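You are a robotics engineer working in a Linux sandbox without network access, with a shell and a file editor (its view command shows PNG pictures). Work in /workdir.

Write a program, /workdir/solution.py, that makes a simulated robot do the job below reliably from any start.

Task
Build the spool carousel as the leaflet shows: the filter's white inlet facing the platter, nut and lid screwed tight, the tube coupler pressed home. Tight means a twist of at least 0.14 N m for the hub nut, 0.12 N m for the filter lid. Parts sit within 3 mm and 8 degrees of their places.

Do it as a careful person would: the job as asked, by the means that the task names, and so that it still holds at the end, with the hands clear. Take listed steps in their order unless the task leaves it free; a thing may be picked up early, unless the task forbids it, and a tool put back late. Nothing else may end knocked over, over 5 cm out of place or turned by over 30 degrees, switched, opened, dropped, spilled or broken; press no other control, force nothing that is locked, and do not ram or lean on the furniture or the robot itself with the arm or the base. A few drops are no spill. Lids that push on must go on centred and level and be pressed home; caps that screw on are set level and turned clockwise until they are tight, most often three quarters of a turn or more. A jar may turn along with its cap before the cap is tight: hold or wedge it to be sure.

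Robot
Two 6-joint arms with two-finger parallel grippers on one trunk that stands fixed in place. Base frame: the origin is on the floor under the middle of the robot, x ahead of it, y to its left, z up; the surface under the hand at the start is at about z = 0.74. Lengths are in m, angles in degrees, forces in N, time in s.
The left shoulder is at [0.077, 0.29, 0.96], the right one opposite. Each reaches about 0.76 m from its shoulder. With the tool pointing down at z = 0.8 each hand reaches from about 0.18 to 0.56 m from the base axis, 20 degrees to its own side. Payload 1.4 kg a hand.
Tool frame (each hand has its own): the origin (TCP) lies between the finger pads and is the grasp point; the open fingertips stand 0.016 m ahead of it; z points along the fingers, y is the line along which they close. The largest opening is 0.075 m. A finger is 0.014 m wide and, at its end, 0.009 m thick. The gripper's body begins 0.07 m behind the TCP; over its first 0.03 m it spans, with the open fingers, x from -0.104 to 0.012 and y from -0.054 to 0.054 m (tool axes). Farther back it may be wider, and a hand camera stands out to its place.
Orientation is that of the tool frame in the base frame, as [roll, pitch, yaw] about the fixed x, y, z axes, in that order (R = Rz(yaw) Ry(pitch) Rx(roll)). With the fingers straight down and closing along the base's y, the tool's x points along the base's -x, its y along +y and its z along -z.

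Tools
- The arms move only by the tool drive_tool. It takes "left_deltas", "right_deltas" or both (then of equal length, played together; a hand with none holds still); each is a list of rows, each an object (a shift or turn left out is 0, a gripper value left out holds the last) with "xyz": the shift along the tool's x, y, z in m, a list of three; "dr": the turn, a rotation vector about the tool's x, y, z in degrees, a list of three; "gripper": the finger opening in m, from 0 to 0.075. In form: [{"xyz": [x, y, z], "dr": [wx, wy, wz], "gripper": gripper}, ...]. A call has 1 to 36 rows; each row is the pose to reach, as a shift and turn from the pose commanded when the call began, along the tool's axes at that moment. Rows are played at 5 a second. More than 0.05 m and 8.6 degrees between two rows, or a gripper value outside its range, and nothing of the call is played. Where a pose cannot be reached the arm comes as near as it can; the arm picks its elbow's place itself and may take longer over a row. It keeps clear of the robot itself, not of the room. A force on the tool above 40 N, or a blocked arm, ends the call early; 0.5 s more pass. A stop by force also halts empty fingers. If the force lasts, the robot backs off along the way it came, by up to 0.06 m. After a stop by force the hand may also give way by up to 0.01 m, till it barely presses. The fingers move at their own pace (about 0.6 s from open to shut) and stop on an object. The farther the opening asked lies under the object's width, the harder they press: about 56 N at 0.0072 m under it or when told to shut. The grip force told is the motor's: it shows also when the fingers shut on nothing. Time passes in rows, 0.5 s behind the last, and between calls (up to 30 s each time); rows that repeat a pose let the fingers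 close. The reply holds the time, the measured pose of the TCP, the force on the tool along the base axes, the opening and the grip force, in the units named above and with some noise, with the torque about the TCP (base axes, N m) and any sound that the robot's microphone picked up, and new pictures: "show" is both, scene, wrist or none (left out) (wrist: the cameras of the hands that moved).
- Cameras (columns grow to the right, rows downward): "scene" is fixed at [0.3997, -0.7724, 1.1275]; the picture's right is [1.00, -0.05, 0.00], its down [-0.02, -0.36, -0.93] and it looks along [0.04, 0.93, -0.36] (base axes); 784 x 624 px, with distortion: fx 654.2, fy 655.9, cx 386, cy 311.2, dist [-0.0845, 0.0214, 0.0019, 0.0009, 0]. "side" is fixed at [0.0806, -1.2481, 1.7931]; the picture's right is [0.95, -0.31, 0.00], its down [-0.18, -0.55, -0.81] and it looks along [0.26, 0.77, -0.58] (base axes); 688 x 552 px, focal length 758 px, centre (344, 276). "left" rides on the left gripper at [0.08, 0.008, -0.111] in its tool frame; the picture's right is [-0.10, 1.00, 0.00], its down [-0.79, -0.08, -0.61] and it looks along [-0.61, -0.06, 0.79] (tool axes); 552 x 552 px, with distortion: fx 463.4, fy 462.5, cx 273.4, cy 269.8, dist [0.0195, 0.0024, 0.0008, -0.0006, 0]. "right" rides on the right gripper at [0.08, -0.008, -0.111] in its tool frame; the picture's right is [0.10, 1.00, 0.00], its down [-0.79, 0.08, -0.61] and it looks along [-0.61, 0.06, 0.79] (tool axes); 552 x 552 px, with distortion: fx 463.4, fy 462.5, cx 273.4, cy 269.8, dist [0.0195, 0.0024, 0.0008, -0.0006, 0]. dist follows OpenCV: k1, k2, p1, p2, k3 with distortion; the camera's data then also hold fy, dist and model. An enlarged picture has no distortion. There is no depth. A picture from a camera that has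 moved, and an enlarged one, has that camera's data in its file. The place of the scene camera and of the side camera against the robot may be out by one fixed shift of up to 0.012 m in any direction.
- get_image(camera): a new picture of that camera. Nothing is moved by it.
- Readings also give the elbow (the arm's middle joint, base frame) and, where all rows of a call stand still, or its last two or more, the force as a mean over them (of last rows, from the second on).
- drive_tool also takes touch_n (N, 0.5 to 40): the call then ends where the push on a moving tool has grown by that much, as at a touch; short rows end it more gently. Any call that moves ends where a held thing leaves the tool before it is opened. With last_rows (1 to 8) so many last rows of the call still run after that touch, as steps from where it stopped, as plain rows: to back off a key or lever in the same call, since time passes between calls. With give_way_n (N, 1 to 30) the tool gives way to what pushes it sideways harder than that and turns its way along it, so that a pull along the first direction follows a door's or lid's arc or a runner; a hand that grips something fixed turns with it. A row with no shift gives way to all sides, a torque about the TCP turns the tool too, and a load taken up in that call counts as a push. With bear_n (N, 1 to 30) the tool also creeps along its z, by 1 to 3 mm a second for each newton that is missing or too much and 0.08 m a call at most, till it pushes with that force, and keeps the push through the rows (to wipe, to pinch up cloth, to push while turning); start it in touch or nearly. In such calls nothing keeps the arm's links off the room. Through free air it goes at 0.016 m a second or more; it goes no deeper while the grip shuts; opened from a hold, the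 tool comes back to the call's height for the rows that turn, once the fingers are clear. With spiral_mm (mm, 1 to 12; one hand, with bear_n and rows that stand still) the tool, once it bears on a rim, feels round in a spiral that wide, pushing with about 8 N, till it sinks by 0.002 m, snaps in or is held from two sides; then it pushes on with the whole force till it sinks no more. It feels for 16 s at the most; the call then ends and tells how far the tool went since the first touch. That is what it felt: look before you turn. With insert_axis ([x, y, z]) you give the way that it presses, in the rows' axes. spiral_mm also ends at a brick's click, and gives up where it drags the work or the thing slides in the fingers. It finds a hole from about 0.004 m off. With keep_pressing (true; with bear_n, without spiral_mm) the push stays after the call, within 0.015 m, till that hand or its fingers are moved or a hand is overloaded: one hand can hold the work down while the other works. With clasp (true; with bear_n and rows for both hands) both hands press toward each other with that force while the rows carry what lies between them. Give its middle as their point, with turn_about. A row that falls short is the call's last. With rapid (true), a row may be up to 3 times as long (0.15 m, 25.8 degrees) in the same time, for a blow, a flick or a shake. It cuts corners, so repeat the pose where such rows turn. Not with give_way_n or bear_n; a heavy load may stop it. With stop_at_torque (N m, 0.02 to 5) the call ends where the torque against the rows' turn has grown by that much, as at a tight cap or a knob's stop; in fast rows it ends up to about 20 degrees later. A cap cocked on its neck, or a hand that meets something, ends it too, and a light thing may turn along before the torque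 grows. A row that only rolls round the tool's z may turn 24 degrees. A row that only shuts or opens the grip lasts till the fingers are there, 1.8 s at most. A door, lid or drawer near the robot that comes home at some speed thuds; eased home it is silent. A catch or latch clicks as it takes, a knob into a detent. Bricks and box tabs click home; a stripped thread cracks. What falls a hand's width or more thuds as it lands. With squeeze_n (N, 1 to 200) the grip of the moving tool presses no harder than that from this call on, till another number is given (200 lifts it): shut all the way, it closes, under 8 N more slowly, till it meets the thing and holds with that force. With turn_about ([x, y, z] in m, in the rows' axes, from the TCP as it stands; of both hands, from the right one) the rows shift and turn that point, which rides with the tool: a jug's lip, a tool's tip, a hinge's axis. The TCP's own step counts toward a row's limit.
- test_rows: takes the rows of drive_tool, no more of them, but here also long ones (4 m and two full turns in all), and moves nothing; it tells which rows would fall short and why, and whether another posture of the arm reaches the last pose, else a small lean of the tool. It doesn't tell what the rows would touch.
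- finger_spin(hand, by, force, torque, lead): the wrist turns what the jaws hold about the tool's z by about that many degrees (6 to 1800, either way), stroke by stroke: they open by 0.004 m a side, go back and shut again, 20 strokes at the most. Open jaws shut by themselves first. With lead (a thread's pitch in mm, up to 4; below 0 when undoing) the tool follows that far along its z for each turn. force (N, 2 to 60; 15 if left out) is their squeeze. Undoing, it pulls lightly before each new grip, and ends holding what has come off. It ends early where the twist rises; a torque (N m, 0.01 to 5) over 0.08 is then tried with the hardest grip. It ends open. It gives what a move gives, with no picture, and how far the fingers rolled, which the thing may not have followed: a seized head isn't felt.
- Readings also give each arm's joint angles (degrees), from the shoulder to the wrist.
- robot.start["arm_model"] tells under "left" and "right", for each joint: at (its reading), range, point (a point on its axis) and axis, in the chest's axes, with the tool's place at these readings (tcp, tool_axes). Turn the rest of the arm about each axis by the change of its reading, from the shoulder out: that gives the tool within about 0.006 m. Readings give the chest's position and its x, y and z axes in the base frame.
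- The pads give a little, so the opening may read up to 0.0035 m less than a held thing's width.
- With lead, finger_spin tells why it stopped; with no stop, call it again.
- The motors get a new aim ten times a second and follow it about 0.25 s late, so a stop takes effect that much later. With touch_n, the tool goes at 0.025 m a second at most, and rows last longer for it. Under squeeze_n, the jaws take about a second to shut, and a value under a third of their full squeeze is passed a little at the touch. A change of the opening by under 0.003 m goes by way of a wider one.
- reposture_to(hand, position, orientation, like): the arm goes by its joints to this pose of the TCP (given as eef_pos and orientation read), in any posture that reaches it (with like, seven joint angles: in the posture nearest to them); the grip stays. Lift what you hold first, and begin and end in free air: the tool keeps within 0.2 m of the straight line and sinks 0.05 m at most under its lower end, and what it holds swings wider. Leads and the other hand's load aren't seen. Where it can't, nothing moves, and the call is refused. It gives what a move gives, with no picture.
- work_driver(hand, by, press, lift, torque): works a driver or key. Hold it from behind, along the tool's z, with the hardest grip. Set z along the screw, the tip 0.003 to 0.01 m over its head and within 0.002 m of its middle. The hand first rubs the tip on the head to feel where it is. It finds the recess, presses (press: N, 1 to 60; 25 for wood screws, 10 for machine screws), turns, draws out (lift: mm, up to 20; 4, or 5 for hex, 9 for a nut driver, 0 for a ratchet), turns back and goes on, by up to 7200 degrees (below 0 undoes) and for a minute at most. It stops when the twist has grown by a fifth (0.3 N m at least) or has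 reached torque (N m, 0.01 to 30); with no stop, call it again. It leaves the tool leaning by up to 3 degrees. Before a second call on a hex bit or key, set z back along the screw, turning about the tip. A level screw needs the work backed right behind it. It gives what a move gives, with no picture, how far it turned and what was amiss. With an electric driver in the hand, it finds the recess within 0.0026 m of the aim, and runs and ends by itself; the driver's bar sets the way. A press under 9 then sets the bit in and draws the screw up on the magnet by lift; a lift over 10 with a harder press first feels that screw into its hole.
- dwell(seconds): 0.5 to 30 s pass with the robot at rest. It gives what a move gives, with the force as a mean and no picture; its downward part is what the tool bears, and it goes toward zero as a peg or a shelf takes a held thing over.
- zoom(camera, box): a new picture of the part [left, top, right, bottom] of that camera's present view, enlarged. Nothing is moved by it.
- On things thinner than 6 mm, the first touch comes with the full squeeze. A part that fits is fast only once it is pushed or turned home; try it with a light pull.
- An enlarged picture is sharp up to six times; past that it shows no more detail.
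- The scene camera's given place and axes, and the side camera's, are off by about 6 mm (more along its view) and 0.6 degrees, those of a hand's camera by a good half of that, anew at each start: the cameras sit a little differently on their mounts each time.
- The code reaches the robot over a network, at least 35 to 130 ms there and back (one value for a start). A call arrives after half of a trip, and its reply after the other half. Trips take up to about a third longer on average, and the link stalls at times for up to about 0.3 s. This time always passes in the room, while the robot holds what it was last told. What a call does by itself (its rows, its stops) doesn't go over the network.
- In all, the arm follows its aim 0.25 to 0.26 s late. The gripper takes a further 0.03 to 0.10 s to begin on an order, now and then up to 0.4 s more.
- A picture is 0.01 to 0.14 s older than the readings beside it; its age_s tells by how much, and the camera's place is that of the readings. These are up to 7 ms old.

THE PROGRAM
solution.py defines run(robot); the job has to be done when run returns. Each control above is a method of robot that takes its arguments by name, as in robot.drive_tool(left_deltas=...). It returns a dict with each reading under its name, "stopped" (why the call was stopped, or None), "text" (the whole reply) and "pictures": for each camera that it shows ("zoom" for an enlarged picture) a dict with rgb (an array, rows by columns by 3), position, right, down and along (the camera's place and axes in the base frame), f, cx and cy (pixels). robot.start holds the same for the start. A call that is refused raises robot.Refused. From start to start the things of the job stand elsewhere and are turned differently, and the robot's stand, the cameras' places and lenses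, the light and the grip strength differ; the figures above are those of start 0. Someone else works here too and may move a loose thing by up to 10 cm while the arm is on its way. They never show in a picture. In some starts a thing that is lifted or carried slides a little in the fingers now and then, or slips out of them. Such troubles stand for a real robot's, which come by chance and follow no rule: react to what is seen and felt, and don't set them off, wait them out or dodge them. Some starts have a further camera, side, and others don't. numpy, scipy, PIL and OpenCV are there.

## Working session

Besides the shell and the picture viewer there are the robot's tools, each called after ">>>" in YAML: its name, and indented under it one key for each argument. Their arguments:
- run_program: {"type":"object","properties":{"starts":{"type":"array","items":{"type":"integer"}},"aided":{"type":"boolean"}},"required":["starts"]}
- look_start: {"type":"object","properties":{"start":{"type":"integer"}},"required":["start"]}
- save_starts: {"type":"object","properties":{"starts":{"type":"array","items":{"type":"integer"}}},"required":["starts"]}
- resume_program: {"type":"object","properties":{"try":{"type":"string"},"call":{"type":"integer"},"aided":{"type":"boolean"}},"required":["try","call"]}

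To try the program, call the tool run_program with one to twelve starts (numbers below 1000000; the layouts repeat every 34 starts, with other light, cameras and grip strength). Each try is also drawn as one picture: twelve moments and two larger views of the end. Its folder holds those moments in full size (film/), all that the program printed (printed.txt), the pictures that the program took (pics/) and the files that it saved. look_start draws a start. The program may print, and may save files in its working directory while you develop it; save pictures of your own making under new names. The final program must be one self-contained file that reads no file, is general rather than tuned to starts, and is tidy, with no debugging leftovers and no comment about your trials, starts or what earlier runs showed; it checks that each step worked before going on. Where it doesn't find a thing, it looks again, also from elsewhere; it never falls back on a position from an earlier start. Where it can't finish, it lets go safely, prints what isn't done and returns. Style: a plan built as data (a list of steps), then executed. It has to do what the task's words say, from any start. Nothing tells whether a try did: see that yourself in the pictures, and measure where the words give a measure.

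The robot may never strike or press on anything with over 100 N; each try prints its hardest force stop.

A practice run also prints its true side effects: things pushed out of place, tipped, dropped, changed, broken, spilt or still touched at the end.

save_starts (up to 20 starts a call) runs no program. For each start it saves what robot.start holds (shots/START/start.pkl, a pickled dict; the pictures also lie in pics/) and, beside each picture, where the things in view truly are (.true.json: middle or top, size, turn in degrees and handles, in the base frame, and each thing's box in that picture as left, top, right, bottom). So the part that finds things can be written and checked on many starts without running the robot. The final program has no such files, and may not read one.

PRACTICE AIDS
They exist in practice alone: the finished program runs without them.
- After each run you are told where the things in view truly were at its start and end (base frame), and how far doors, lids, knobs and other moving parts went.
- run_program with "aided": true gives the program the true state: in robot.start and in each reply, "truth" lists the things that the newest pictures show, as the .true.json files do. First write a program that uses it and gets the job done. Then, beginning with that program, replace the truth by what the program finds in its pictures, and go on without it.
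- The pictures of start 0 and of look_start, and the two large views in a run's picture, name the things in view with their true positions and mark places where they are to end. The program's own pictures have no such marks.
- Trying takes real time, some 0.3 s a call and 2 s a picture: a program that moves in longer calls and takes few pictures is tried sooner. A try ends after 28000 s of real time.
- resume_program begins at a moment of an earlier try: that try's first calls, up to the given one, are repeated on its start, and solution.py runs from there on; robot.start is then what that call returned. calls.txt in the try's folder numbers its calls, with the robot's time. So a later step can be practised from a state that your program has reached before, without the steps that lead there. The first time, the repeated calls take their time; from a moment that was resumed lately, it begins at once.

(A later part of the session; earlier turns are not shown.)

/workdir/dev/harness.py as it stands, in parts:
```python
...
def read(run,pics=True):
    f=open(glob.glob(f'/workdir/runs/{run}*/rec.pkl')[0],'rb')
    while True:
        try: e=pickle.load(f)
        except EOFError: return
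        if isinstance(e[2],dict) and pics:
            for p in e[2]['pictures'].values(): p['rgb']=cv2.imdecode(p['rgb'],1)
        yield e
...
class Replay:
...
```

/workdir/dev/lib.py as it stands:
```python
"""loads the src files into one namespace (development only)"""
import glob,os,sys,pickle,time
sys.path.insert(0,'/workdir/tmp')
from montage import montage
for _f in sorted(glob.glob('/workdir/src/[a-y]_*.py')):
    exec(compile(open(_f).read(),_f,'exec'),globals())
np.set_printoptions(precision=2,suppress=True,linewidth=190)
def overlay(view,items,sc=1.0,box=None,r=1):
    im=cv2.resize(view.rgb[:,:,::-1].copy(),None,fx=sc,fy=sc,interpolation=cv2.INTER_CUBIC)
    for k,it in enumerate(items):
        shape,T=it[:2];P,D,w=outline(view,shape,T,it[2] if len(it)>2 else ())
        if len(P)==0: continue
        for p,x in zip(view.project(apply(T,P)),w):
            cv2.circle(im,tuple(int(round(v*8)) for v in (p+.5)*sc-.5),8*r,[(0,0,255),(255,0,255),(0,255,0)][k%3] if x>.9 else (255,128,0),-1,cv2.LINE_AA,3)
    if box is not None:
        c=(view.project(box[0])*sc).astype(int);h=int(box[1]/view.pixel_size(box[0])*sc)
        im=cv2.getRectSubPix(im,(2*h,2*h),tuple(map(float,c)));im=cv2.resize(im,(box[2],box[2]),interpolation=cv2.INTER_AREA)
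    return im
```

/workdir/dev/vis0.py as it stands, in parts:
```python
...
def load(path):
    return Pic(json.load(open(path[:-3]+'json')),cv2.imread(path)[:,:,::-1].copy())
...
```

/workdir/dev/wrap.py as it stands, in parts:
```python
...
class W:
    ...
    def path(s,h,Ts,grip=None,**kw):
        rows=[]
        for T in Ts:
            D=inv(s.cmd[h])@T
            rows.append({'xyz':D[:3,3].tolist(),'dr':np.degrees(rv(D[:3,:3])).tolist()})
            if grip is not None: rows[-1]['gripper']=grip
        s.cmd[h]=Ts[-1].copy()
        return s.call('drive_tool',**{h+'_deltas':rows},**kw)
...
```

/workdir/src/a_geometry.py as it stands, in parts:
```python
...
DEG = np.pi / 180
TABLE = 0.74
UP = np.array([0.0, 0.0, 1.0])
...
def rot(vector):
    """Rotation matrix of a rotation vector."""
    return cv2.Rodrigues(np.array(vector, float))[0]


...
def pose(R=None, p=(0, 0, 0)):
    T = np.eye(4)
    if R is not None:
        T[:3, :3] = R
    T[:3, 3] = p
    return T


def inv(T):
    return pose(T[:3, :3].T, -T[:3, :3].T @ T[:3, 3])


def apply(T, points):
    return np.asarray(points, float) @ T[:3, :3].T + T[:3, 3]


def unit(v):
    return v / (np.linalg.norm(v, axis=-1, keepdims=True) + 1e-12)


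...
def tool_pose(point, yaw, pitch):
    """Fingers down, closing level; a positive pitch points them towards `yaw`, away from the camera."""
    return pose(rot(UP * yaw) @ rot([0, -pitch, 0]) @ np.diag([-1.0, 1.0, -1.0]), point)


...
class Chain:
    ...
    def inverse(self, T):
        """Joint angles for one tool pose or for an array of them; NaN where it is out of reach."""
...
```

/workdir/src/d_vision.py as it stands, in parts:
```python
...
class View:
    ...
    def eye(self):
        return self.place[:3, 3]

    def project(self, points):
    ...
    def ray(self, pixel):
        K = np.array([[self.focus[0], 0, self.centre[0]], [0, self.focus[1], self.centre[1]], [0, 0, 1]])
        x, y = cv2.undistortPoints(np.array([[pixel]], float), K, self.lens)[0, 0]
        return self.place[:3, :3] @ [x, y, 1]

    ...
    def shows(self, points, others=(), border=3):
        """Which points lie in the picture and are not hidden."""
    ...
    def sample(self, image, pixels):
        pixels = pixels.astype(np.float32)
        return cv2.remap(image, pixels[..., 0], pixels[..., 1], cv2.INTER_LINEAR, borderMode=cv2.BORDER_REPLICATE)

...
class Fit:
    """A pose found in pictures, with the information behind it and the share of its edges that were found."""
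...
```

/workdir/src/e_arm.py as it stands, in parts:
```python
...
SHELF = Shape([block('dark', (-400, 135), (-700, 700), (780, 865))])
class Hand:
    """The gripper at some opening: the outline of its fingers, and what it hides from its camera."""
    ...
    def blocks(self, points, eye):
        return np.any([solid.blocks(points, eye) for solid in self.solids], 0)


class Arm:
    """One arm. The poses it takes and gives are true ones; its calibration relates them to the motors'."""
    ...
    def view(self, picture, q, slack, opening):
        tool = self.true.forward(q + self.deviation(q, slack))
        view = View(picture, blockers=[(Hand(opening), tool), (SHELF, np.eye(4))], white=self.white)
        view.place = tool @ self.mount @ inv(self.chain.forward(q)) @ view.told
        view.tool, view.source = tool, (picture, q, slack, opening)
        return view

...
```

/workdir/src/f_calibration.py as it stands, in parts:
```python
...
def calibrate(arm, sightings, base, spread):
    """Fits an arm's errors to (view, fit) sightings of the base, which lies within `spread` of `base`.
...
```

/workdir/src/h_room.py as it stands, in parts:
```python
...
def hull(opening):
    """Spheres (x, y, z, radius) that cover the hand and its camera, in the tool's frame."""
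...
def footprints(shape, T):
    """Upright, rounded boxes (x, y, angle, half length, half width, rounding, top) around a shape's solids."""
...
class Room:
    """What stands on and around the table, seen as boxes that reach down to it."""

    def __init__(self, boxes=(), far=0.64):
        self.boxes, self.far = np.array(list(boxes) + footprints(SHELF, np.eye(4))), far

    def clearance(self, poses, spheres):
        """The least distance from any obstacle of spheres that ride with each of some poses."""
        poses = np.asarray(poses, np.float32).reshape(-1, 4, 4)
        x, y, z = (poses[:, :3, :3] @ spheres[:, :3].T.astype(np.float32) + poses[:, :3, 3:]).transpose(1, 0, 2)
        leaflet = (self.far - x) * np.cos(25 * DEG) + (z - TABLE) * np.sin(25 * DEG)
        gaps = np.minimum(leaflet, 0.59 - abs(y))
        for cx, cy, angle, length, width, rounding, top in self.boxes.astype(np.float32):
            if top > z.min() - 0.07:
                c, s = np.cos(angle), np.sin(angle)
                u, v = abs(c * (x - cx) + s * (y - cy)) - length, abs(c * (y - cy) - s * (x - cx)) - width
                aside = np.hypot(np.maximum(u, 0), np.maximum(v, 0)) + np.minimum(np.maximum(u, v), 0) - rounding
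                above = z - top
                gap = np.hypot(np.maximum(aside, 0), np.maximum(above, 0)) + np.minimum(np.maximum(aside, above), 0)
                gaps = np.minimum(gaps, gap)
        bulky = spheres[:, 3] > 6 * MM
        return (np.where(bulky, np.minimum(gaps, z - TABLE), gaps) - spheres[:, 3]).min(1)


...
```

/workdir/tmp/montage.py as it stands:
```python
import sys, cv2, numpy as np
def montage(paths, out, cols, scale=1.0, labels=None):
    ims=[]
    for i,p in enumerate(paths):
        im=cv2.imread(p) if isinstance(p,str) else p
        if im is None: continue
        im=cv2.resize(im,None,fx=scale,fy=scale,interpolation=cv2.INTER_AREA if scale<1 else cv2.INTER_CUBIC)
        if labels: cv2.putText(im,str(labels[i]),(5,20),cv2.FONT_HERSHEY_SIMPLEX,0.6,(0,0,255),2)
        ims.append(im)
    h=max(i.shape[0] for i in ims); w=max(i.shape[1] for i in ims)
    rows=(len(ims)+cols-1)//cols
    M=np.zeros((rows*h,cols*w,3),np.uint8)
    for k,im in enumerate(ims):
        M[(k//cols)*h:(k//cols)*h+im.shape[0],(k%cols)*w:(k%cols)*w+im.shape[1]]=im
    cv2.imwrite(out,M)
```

View /workdir/tmp/leaflet.png

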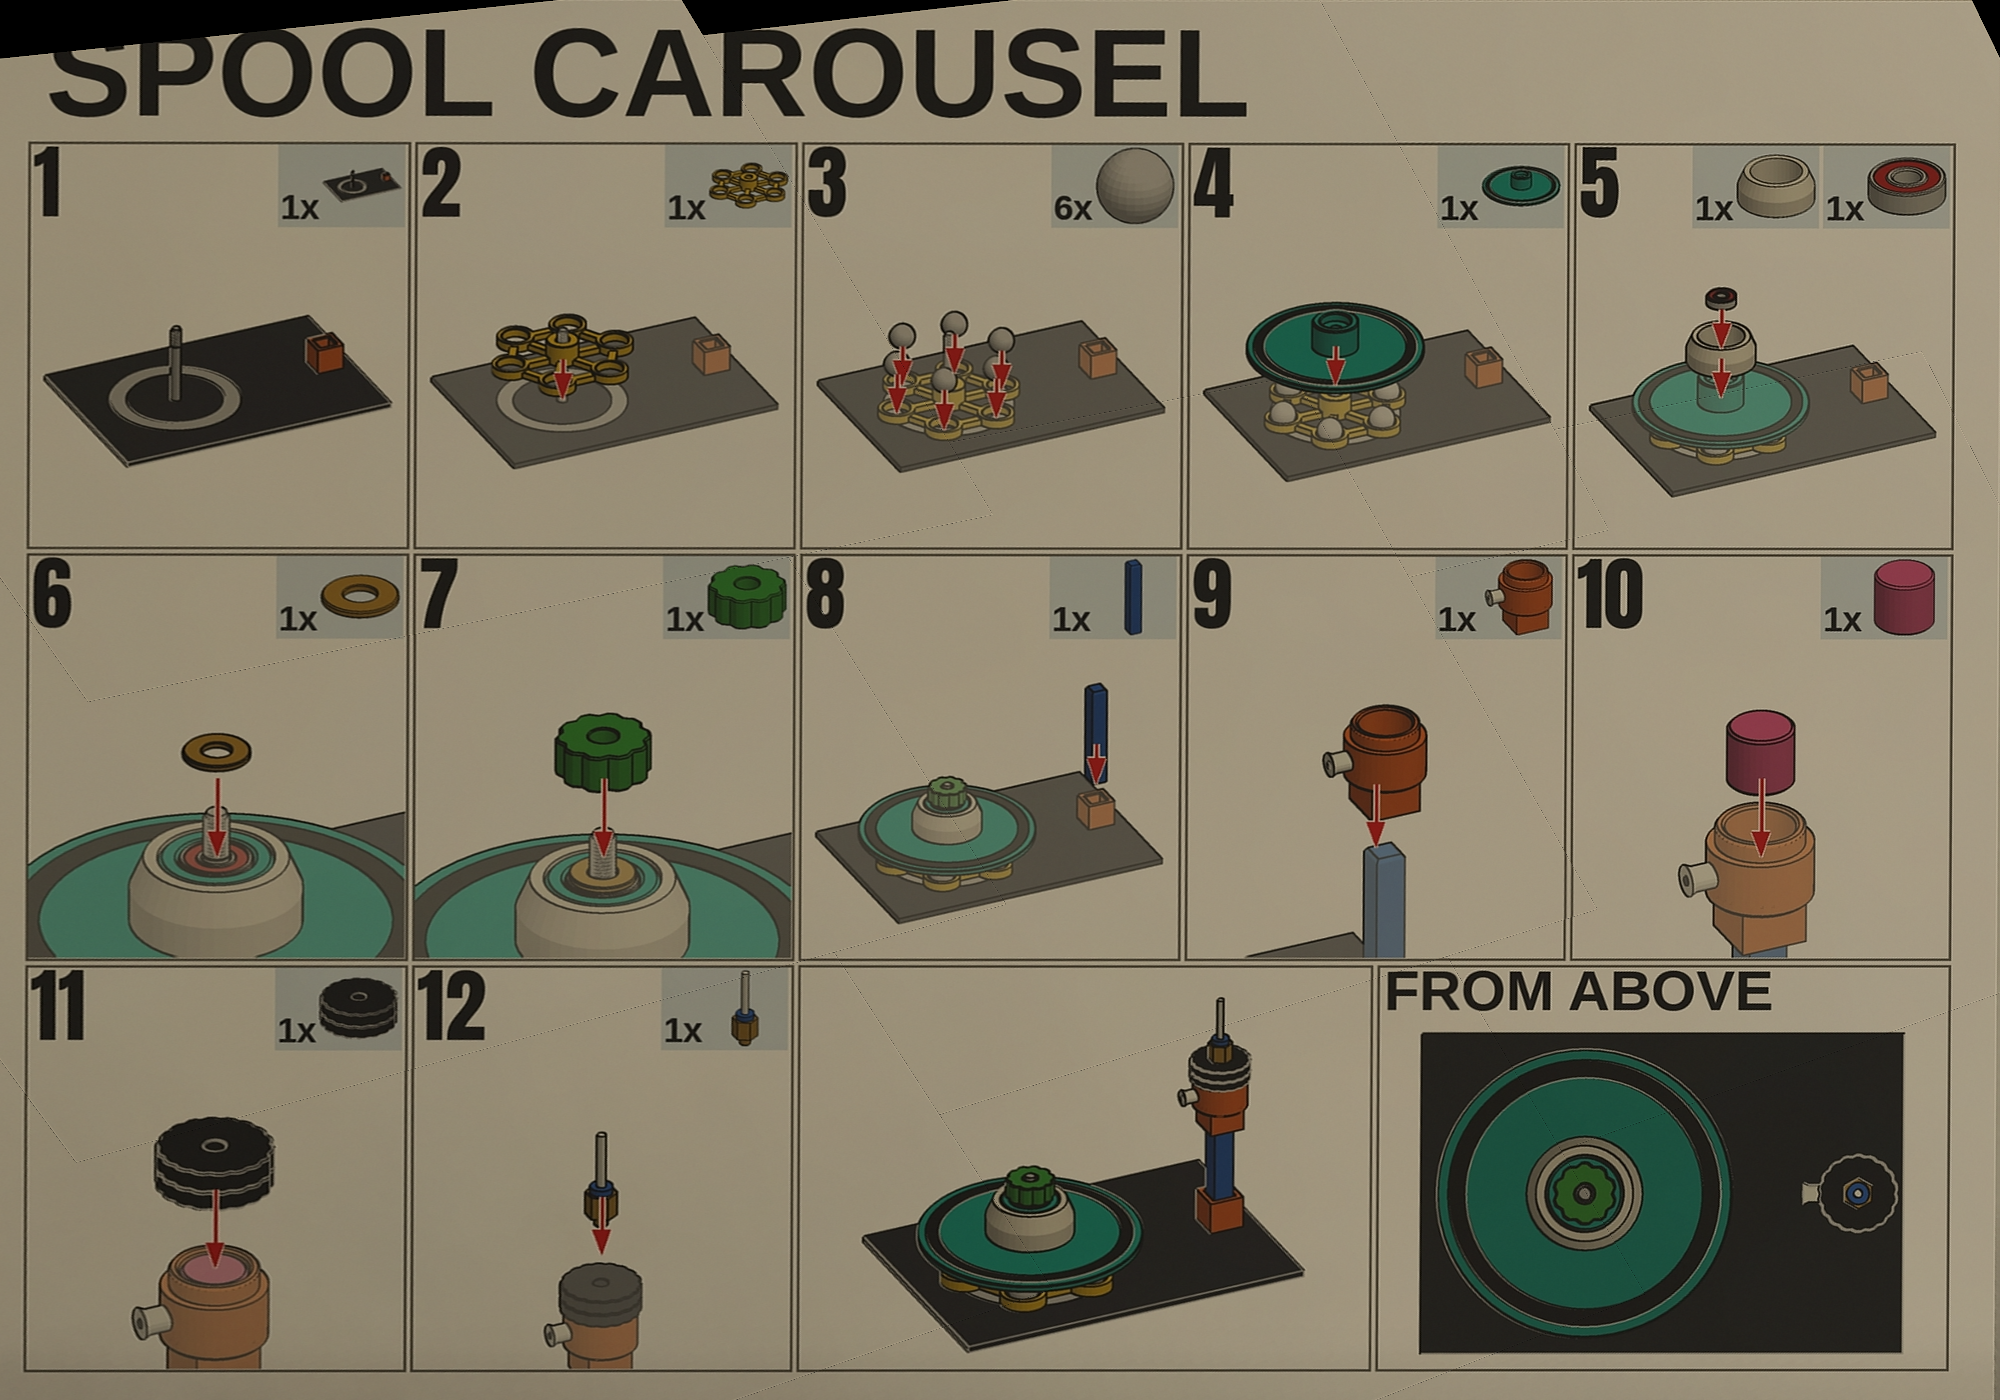

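```bash
cd /workdir/dev && cat > ortho1.py <<'E'
from lib import *
from harness import *
import types
D=pickle.load(open('cal5.pkl','rb'));R=Replay('011');out=pickle.load(open('../runs/011_start10/out.pkl','rb'))
B=pose(rot(UP*-90*DEG),[.315,.115,TABLE]);V=[]
for h,s in(('left',1),('right',-1)):
    a=Arm(R,h,s);a.mount=out[h]['mount'];a.white=out[h]['white']
    O=[o for o in D if o[1]==h and (o[0]<35 or h=='right') and o[6]>.7]
    S=[(types.SimpleNamespace(source=(None,o[2],o[3],0),tool=np.eye(4)),Fit(o[4],o[5],0,0)) for o in O]
    B,m=calibrate(a,S,B,[.03,.03,1e-5,1e-5,1e-5,.1] if h=='left' else [1e-5]*6)
    V+=[a.view(*s) for s in out[h+'survey']]
montage([v.rgb[:,:,::-1] for v in V],'../tmp/a.png',4,.9)
X,Y=np.meshgrid(np.arange(.8,.1,-.001),np.arange(.62,-.62,-.001),indexing='ij');P=np.stack([X,Y,0*X+TABLE],-1)
acc=np.zeros(P.shape);cnt=np.zeros(X.shape);best=np.zeros(X.shape)
for v in V:
    uv=v.project(P);ok=cv2.resize(v.shows(P[::5,::5].reshape(-1,3)).reshape(P[::5,::5].shape[:2]).astype(np.uint8),X.shape[::-1],interpolation=cv2.INTER_NEAREST)>0
    w=ok/(.1+np.linalg.norm(P[...,:2]-v.eye[:2],axis=-1));m=w>best;best[m]=w[m];acc[m]=v.sample(v.balanced,uv)[m];cnt+=ok
cv2.imwrite('../tmp/b.png',np.vstack([acc[:,:,::-1]*1.2,cv2.resize(np.dstack([cnt*50]*3),None,fx=1,fy=.5)]))
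E
python3 ortho1.py
```

```text
[ WARN:0@5.495] global loadsave.cpp:1063 imwrite_ Unsupported depth image for selected encoder is fallbacked to CV_8U.
```

View /workdir/tmp/a.png

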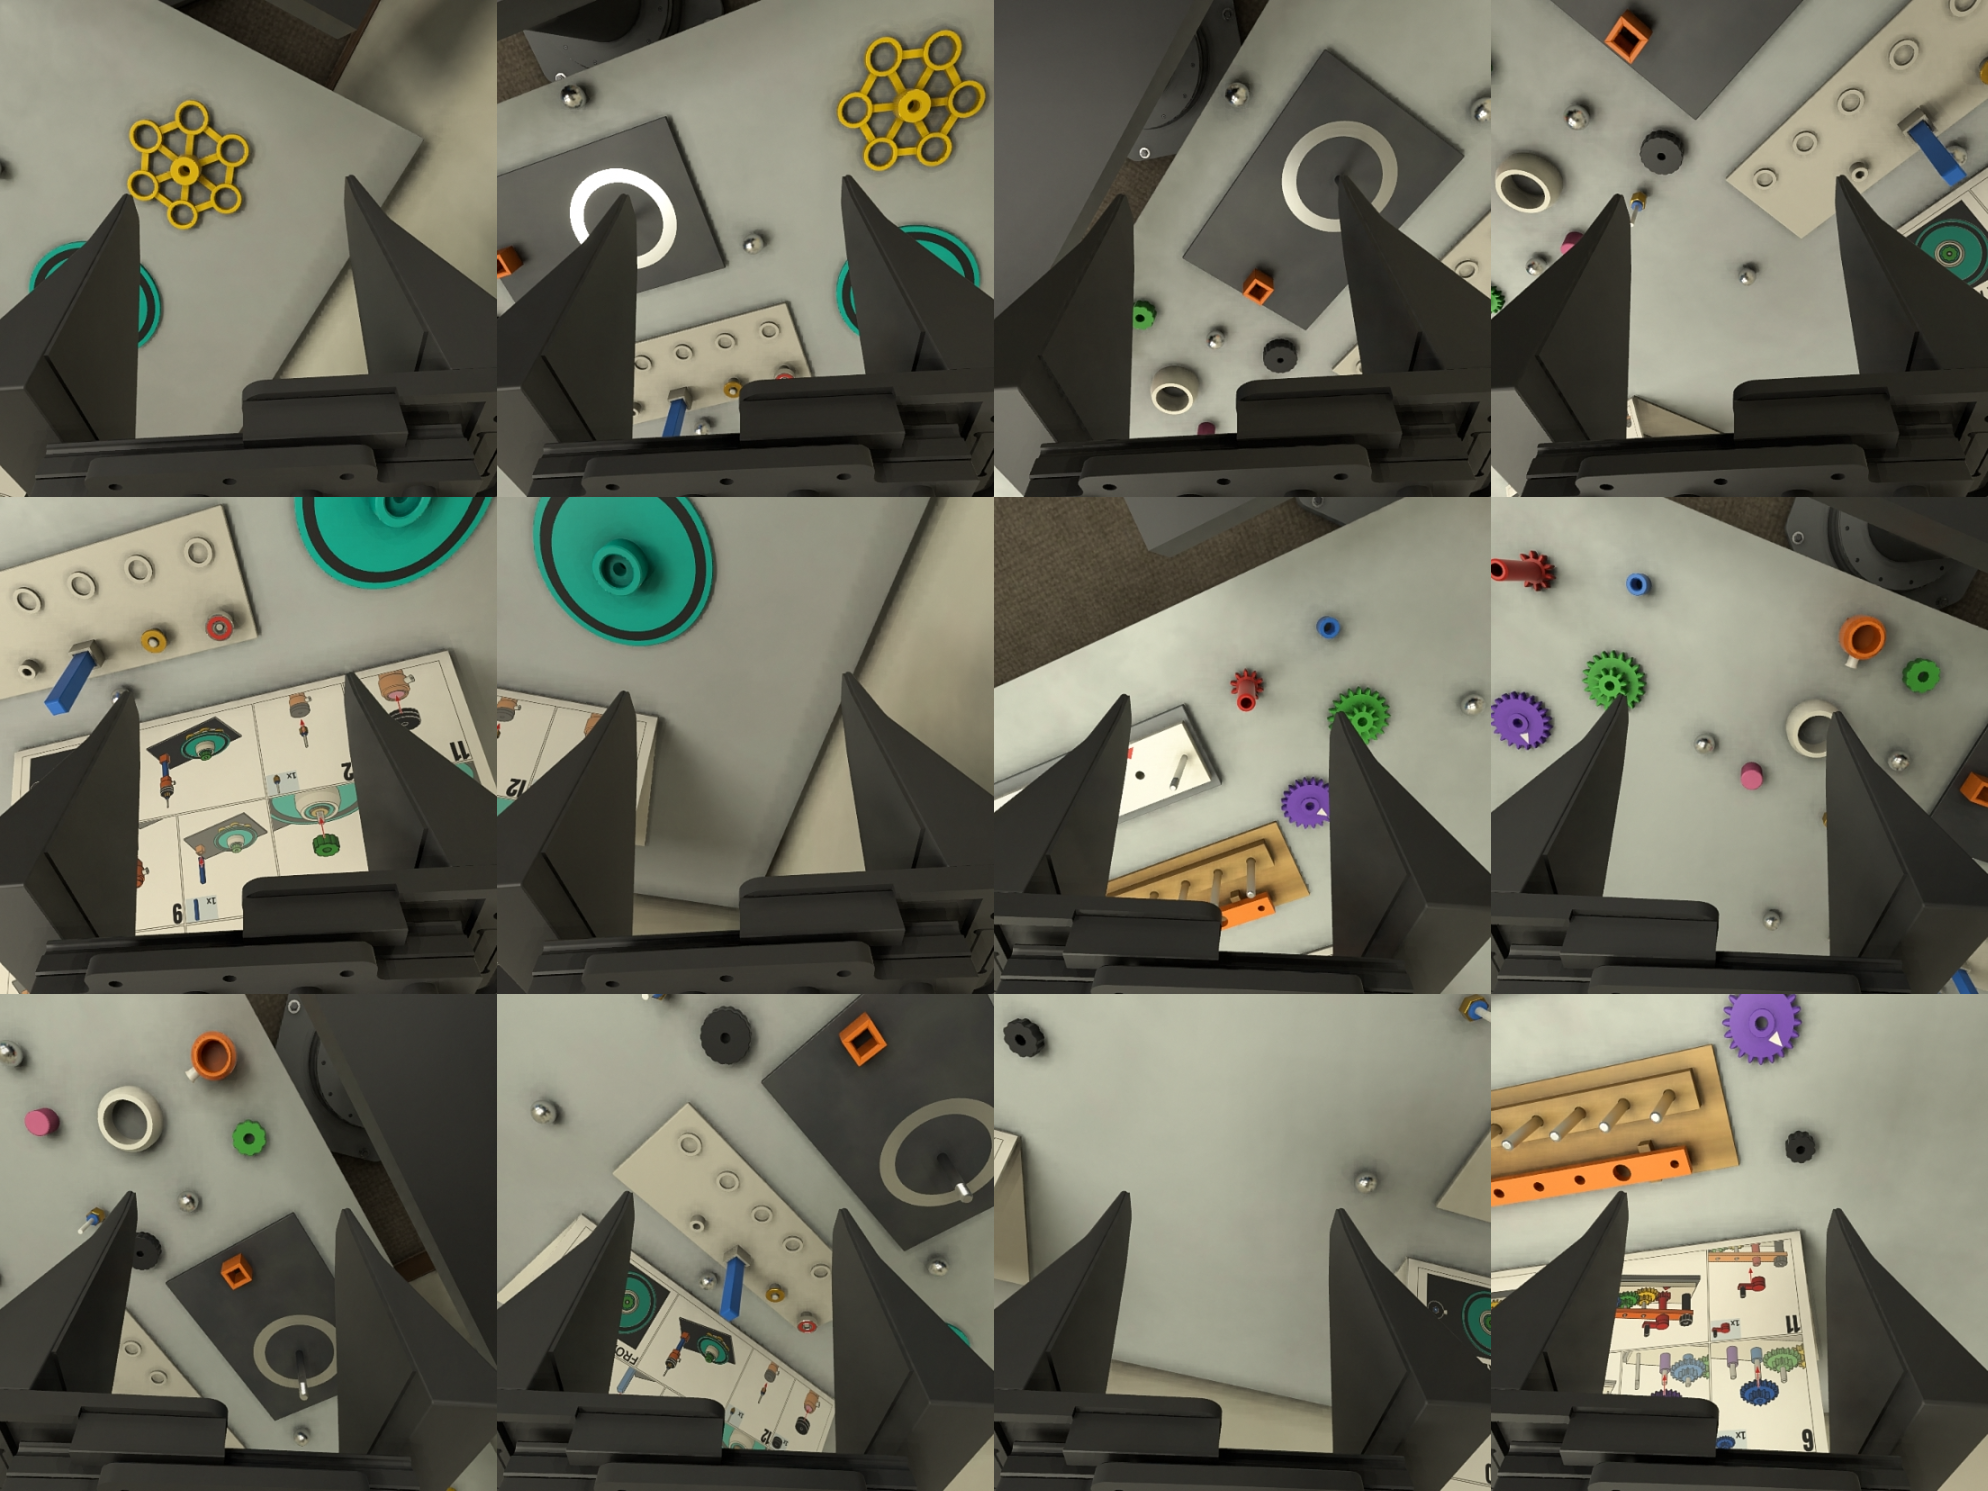

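View /workdir/tmp/b.png

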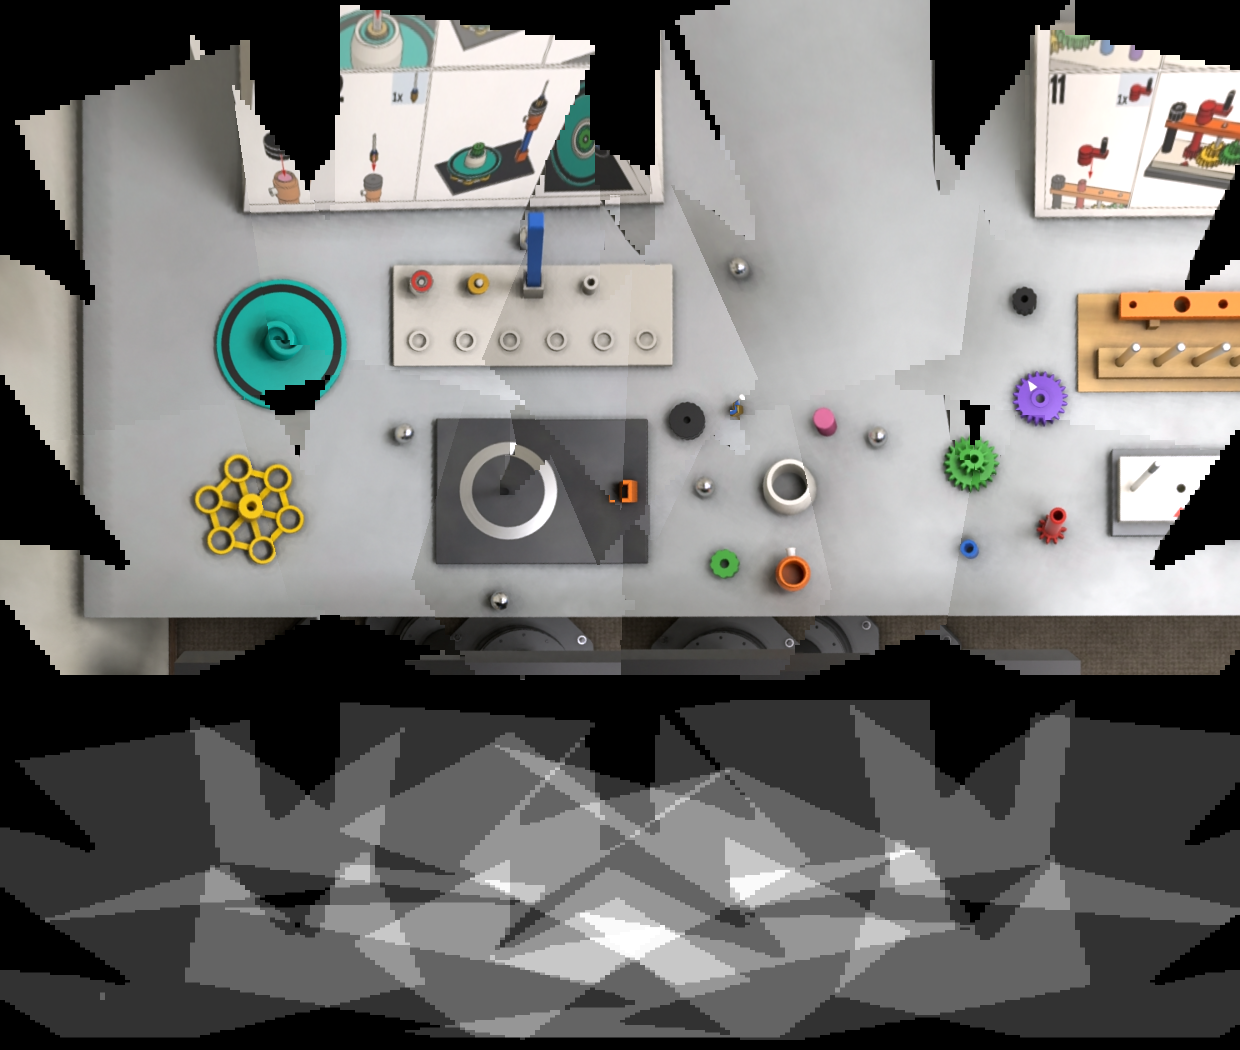

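```bash
cd /workdir/dev && python3 - <<'E'
from lib import *
import json
ims=[]
for s in (0,1,2,3,5,10):
    ims.append(cv2.imread(f'../shots/{s}/pics/000_scene.png'))
montage(ims,'../tmp/a.png',3,.8,[str(s) for s in (0,1,2,3,5,10)])
for s in range(34):
    th=json.load(open(f'../shots/{s}/pics/000_scene.true.json'))['things']
    xs=[t['centre'][0]+t['size'][0]/2*(t['name']!='carousel base') for t in th];ys=[t['centre'][1]+t['size'][0]/2 for t in th]
    b=[t for t in th if t['name']=='ball bearing']
    print(s,'%.3f %.3f'%(max(xs),max(ys)),b[0]['centre'] if b else None,th[0]['centre'],th[0]['yaw'],len(th),'side' if os.path.exists(f'../shots/{s}/pics/000_side.png') else '')
E
```

```text
0 0.678 0.372 [0.566, 0.155, 0.759] [0.362, 0.027, 0.773] -102.0 16 side
1 0.743 0.398 [0.556, 0.2, 0.759] [0.365, 0.031, 0.773] -90.0 16 side
2 0.692 0.418 [0.561, 0.141, 0.759] [0.377, 0.077, 0.773] 82.0 16 side
3 0.591 0.531 [0.55, 0.264, 0.759] [0.368, 0.1, 0.773] -87.0 16 side
4 0.648 0.491 [0.567, 0.28, 0.759] [0.38, 0.143, 0.773] -98.0 16 side
5 0.638 0.479 [0.566, 0.255, 0.759] [0.362, 0.113, 0.773] 102.0 16 side
6 0.606 0.412 [0.505, 0.201, 0.759] [0.302, 0.104, 0.773] -87.0 16 side
7 0.595 0.431 [0.516, 0.155, 0.759] [0.311, 0.026, 0.773] -83.0 16 side
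8 0.637 0.511 [0.581, 0.249, 0.759] [0.357, 0.153, 0.773] -110.0 16 side
9 0.593 0.341 [0.516, 0.105, 0.759] [0.327, -0.017, 0.773] -91.0 16 side
10 0.573 0.428 [0.516, 0.205, 0.759] [0.315, 0.081, 0.773] -90.0 16 side
11 0.575 0.371 [0.564, 0.123, 0.759] [0.306, -0.024, 0.773] -177.0 16 side
12 0.560 0.396 [0.524, 0.104, 0.759] [0.288, 0.008, 0.773] -89.0 16 side
13 0.600 0.460 [0.566, 0.205, 0.759] [0.364, 0.084, 0.773] 83.0 16 side
14 0.636 0.478 [0.566, 0.205, 0.759] [0.341, 0.077, 0.773] -93.0 16 side
15 0.683 0.472 [0.599, 0.189, 0.759] [0.421, 0.088, 0.773] -91.0 16 side
16 0.594 0.459 [0.516, 0.205, 0.759] [0.291, 0.091, 0.773] 99.0 16 side
17 0.643 0.357 [0.566, 0.105, 0.759] [0.358, -0.04, 0.773] -93.0 16 side
18 0.683 0.457 [0.619, 0.211, 0.759] [0.401, 0.084, 0.773] -92.0 16 side
19 0.620 0.449 [0.566, 0.155, 0.759] [0.36, 0.018, 0.773] 76.0 16 side
20 0.648 0.431 [0.616, 0.217, 0.759] [0.43, 0.095, 0.773] -91.0 16 side
21 0.621 0.434 [0.609, 0.068, 0.759] [0.342, 0.011, 0.773] -94.0 16 side
22 0.685 0.450 [0.602, 0.186, 0.759] [0.424, 0.086, 0.773] -92.0 16 side
23 0.684 0.512 [0.616, 0.255, 0.759] [0.401, 0.129, 0.773] -90.0 16 side
24 0.569 0.386 [0.512, 0.18, 0.759] [0.314, 0.064, 0.773] -90.0 16 side
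25 0.574 0.480 [0.516, 0.255, 0.759] [0.315, 0.131, 0.773] -90.0 16 side
26 0.572 0.472 [0.516, 0.205, 0.759] [0.302, 0.074, 0.773] 100.0 16 side
27 0.523 0.350 [0.466, 0.105, 0.759] [0.245, -0.03, 0.773] -87.0 16 side
28 0.625 0.371 [0.566, 0.155, 0.759] [0.37, -0.009, 0.773] -87.0 16 side
29 0.640 0.531 [0.591, 0.264, 0.759] [0.373, 0.154, 0.773] -77.0 16 side
30 0.648 0.497 [0.566, 0.255, 0.759] [0.365, 0.131, 0.773] -90.0 16 side
31 0.575 0.374 [0.52, 0.138, 0.759] [0.302, 0.019, 0.773] -92.0 16 side
32 0.577 0.464 [0.516, 0.205, 0.759] [0.309, 0.117, 0.773] -176.0 16 side
33 0.602 0.487 [0.591, 0.269, 0.759] [0.389, 0.129, 0.773] -88.0 16 side
```

View /workdir/tmp/a.png

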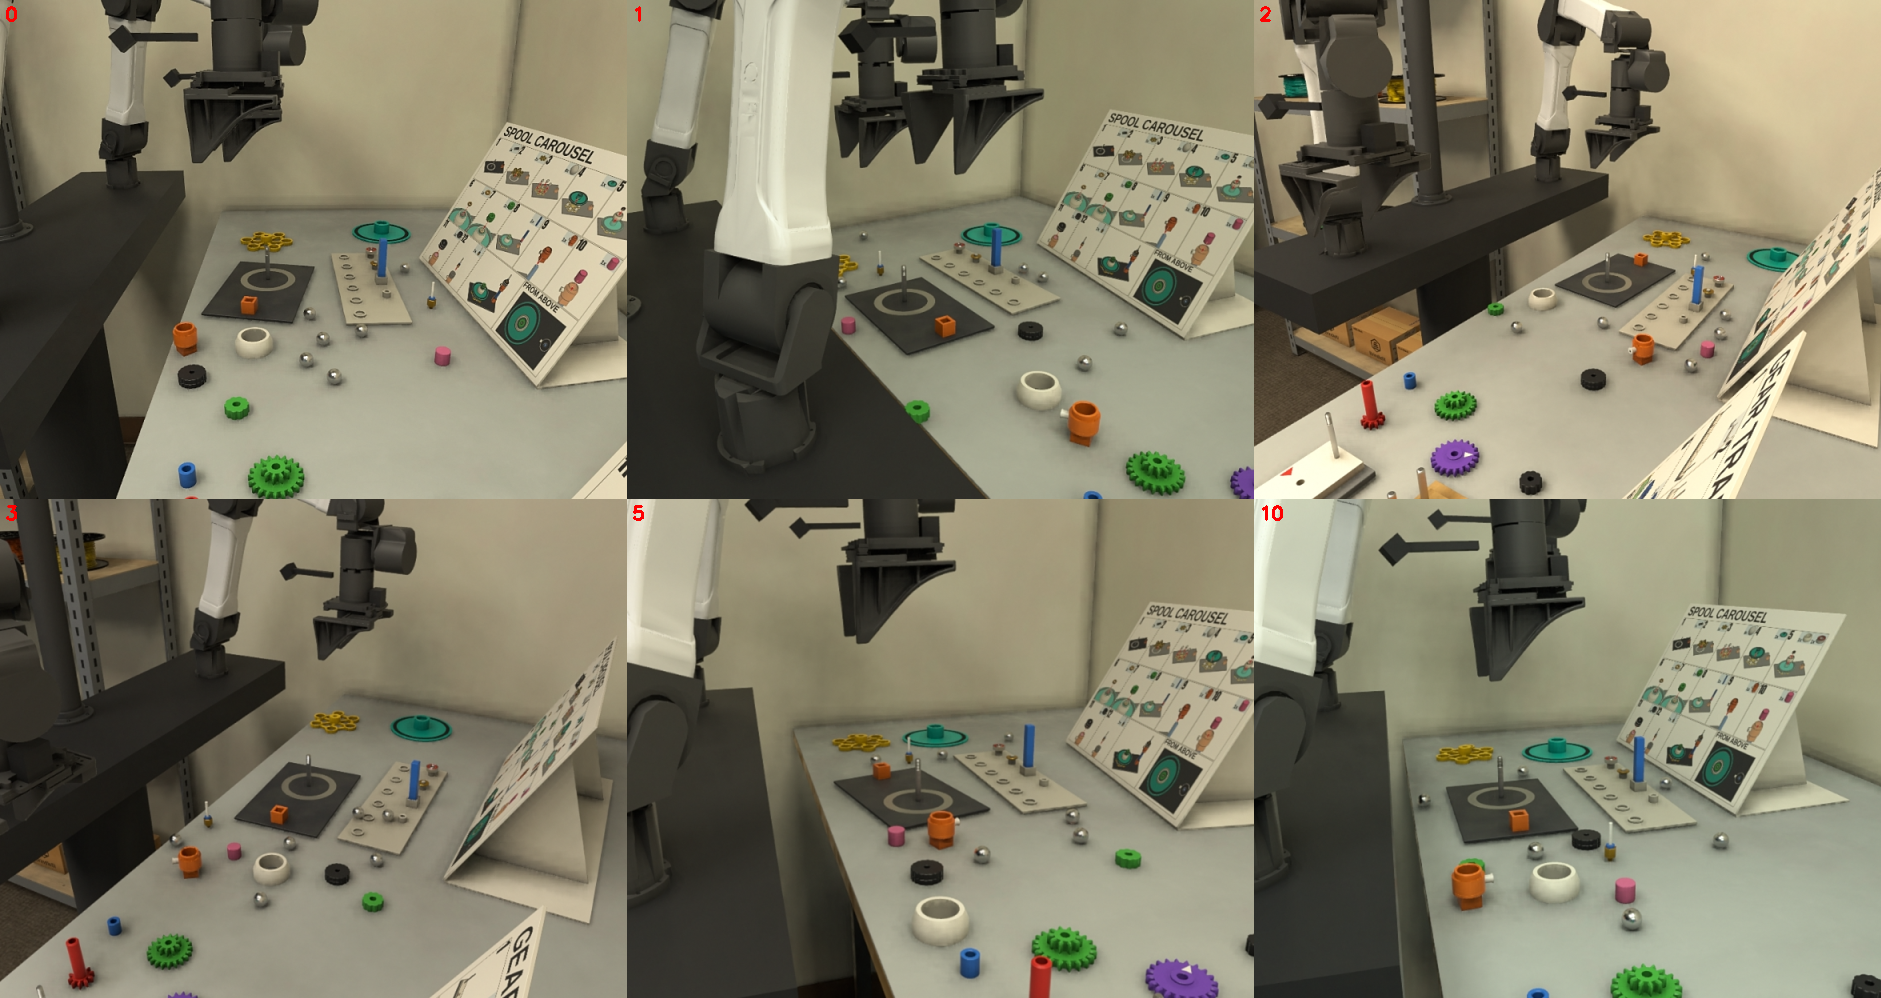

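```bash
cd /workdir && python3 - <<'E'
p='src/h_room.py';s=open(p).read()
s=s.replace('''    def __init__(self, boxes=(), far=0.64):
        self.boxes, self.far = np.array(list(boxes) + footprints(SHELF, np.eye(4))), far''','''    def __init__(self, boxes=(), far=0.53, wall=0.42):
        self.boxes, self.far, self.wall = np.array(list(boxes) + footprints(SHELF, np.eye(4))), far, wall''')
s=s.replace("0.59 - abs(y))","self.wall - y)")
open(p,'w').write(s)
E
cd dev && cat > surveyopt.py <<'E'
from lib import *
from harness import *
R=Replay('011');a=Arm(R,'left',1);ar=Arm(R,'right',-1)
room=Room([(.45,0,0,.3,.6,0,.84)],.53,.42)
C=[(x,y,z,yaw,p) for x in np.arange(.22,.51,.04) for y in np.arange(-.04,.37,.04) for z in(.9,.95,1.0,1.05) for yaw in range(-60,76,15) for p in range(-30,11,10)]
P=np.array([tool_pose(c[:3],c[3]*DEG,c[4]*DEG) for c in C]);C=np.array(C);q=a.true.inverse(P)
ok=(a.room(P)>7*DEG)&(q[:,1]>-10*DEG)&(abs(q[:,5])<70*DEG);C,P=C[ok],P[ok]
ok=np.concatenate([room.clearance(P[i:i+500],hull(.075)) for i in range(0,len(P),500)])>.025;C,P=C[ok],P[ok];print(len(C))
X,Y=np.meshgrid(np.arange(.15,.74,.015),np.arange(-.10,.58,.015),indexing='ij');G=np.stack([X,Y,0*X+TABLE+.01],-1).reshape(-1,3)
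v=a.lens;v.place=a.camera;v.blockers=[(Hand(.075),np.eye(4))]
u,w=np.meshgrid(np.arange(0,552,4),np.arange(0,552,4));rays=np.array([v.ray(p) for p in zip(u.ravel(),w.ravel())])
free=v.shows(v.eye+rays*.4).reshape(u.shape);dist=cv2.distanceTransform(np.pad(free,1).astype(np.uint8),cv2.DIST_L2,3)[1:-1,1:-1]*4
Q=[]
for T in P:
    v.place=T@a.camera;uv=v.project(G);loc=apply(inv(v.place),G);size=loc[:,2]/463;ins=((uv>0)&(uv<551)).all(1)&(loc[:,2]>0);c=(np.clip(uv,0,551)/4).astype(int)
    d=dist[c[:,1],c[:,0]]*size*ins;inc=np.arccos(unit(v.eye-G)[:,2])/DEG
    Q.append(np.clip((d-.012)/.015,0,1)*np.clip((62-inc)/20,0,1)*np.clip((1.35-size*1e3)/.55,0,1)*~SHELF.blocks(G,v.eye))
Q=np.array(Q,np.float32);y=G[:,1];W=np.clip((y+.1)/.12,0,1)*np.where(y>.5,.6,1)*np.where(G[:,0]>.69,.5,1)
rng=np.random.default_rng(0)
def score(best,sec): return ((np.sqrt(best)+.25*sec)*W).sum(-1)/W.sum()
for n in(6,7,8):
  res=[]
  for rep in range(2):
    ch=list(rng.choice(len(Q),n))
    for it in range(4):
        for k in range(n):
            o=np.sort(Q[ch[:k]+ch[k+1:]],0);ch[k]=score(np.maximum(Q,o[-1]),np.maximum(np.minimum(Q,o[-1]),o[-2])).argmax()
    o=np.sort(Q[ch],0);res.append((score(o[-1],o[-2]),ch))
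  s,ch=max(res);o=np.sort(Q[ch],0);print(n,s,'uncovered',(W*(o[-1]<.3)).sum()/W.sum());print(C[ch])
  cv2.imwrite(f'../tmp/c{n}.png',cv2.resize((np.hstack([o[-1].reshape(X.shape)[::-1,::-1],o[-2].reshape(X.shape)[::-1,::-1]])*255).astype(np.uint8),None,fx=6,fy=6,interpolation=cv2.INTER_NEAREST))
cv2.imwrite('../tmp/a.png',np.vstack([cv2.imread(f'../tmp/c{n}.png') for n in(6,7,8)]))
E
time python3 surveyopt.py
```

```text
2987
6 0.9455683541078304 uncovered 0.0893884596416242
[[  0.5    0.2    0.95 -60.    10.  ]
 [  0.22   0.16   0.95  15.   -20.  ]
 [  0.3    0.28   1.    60.    10.  ]
 [  0.46   0.32   1.     0.    10.  ]
 [  0.3    0.28   1.    75.     0.  ]
 [  0.26   0.08   1.    30.     0.  ]]
7 0.9972235324660129 uncovered 0.057808647049153374
[[  0.3    0.28   1.    75.     0.  ]
 [  0.22   0.16   0.95   0.   -20.  ]
 [  0.5    0.28   0.95  45.    10.  ]
 [  0.46   0.28   1.    15.    10.  ]
 [  0.26   0.28   1.    45.     0.  ]
 [  0.46   0.12   0.95 -30.    10.  ]
 [  0.3    0.16   1.   -60.     0.  ]]
8 1.0368526241297924 uncovered 0.04827387802071346
[[  0.3    0.28   1.    75.     0.  ]
 [  0.5    0.28   0.95  45.    10.  ]
 [  0.26   0.08   1.    30.     0.  ]
 [  0.46   0.12   0.95 -30.    10.  ]
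 [  0.3    0.16   1.   -60.    10.  ]
 [  0.46   0.28   1.    15.    10.  ]
 [  0.22   0.16   0.95  15.   -20.  ]
 [  0.26   0.28   1.    45.     0.  ]]
real	0m22.657s
user	0m16.683s
sys	0m6.144s
```

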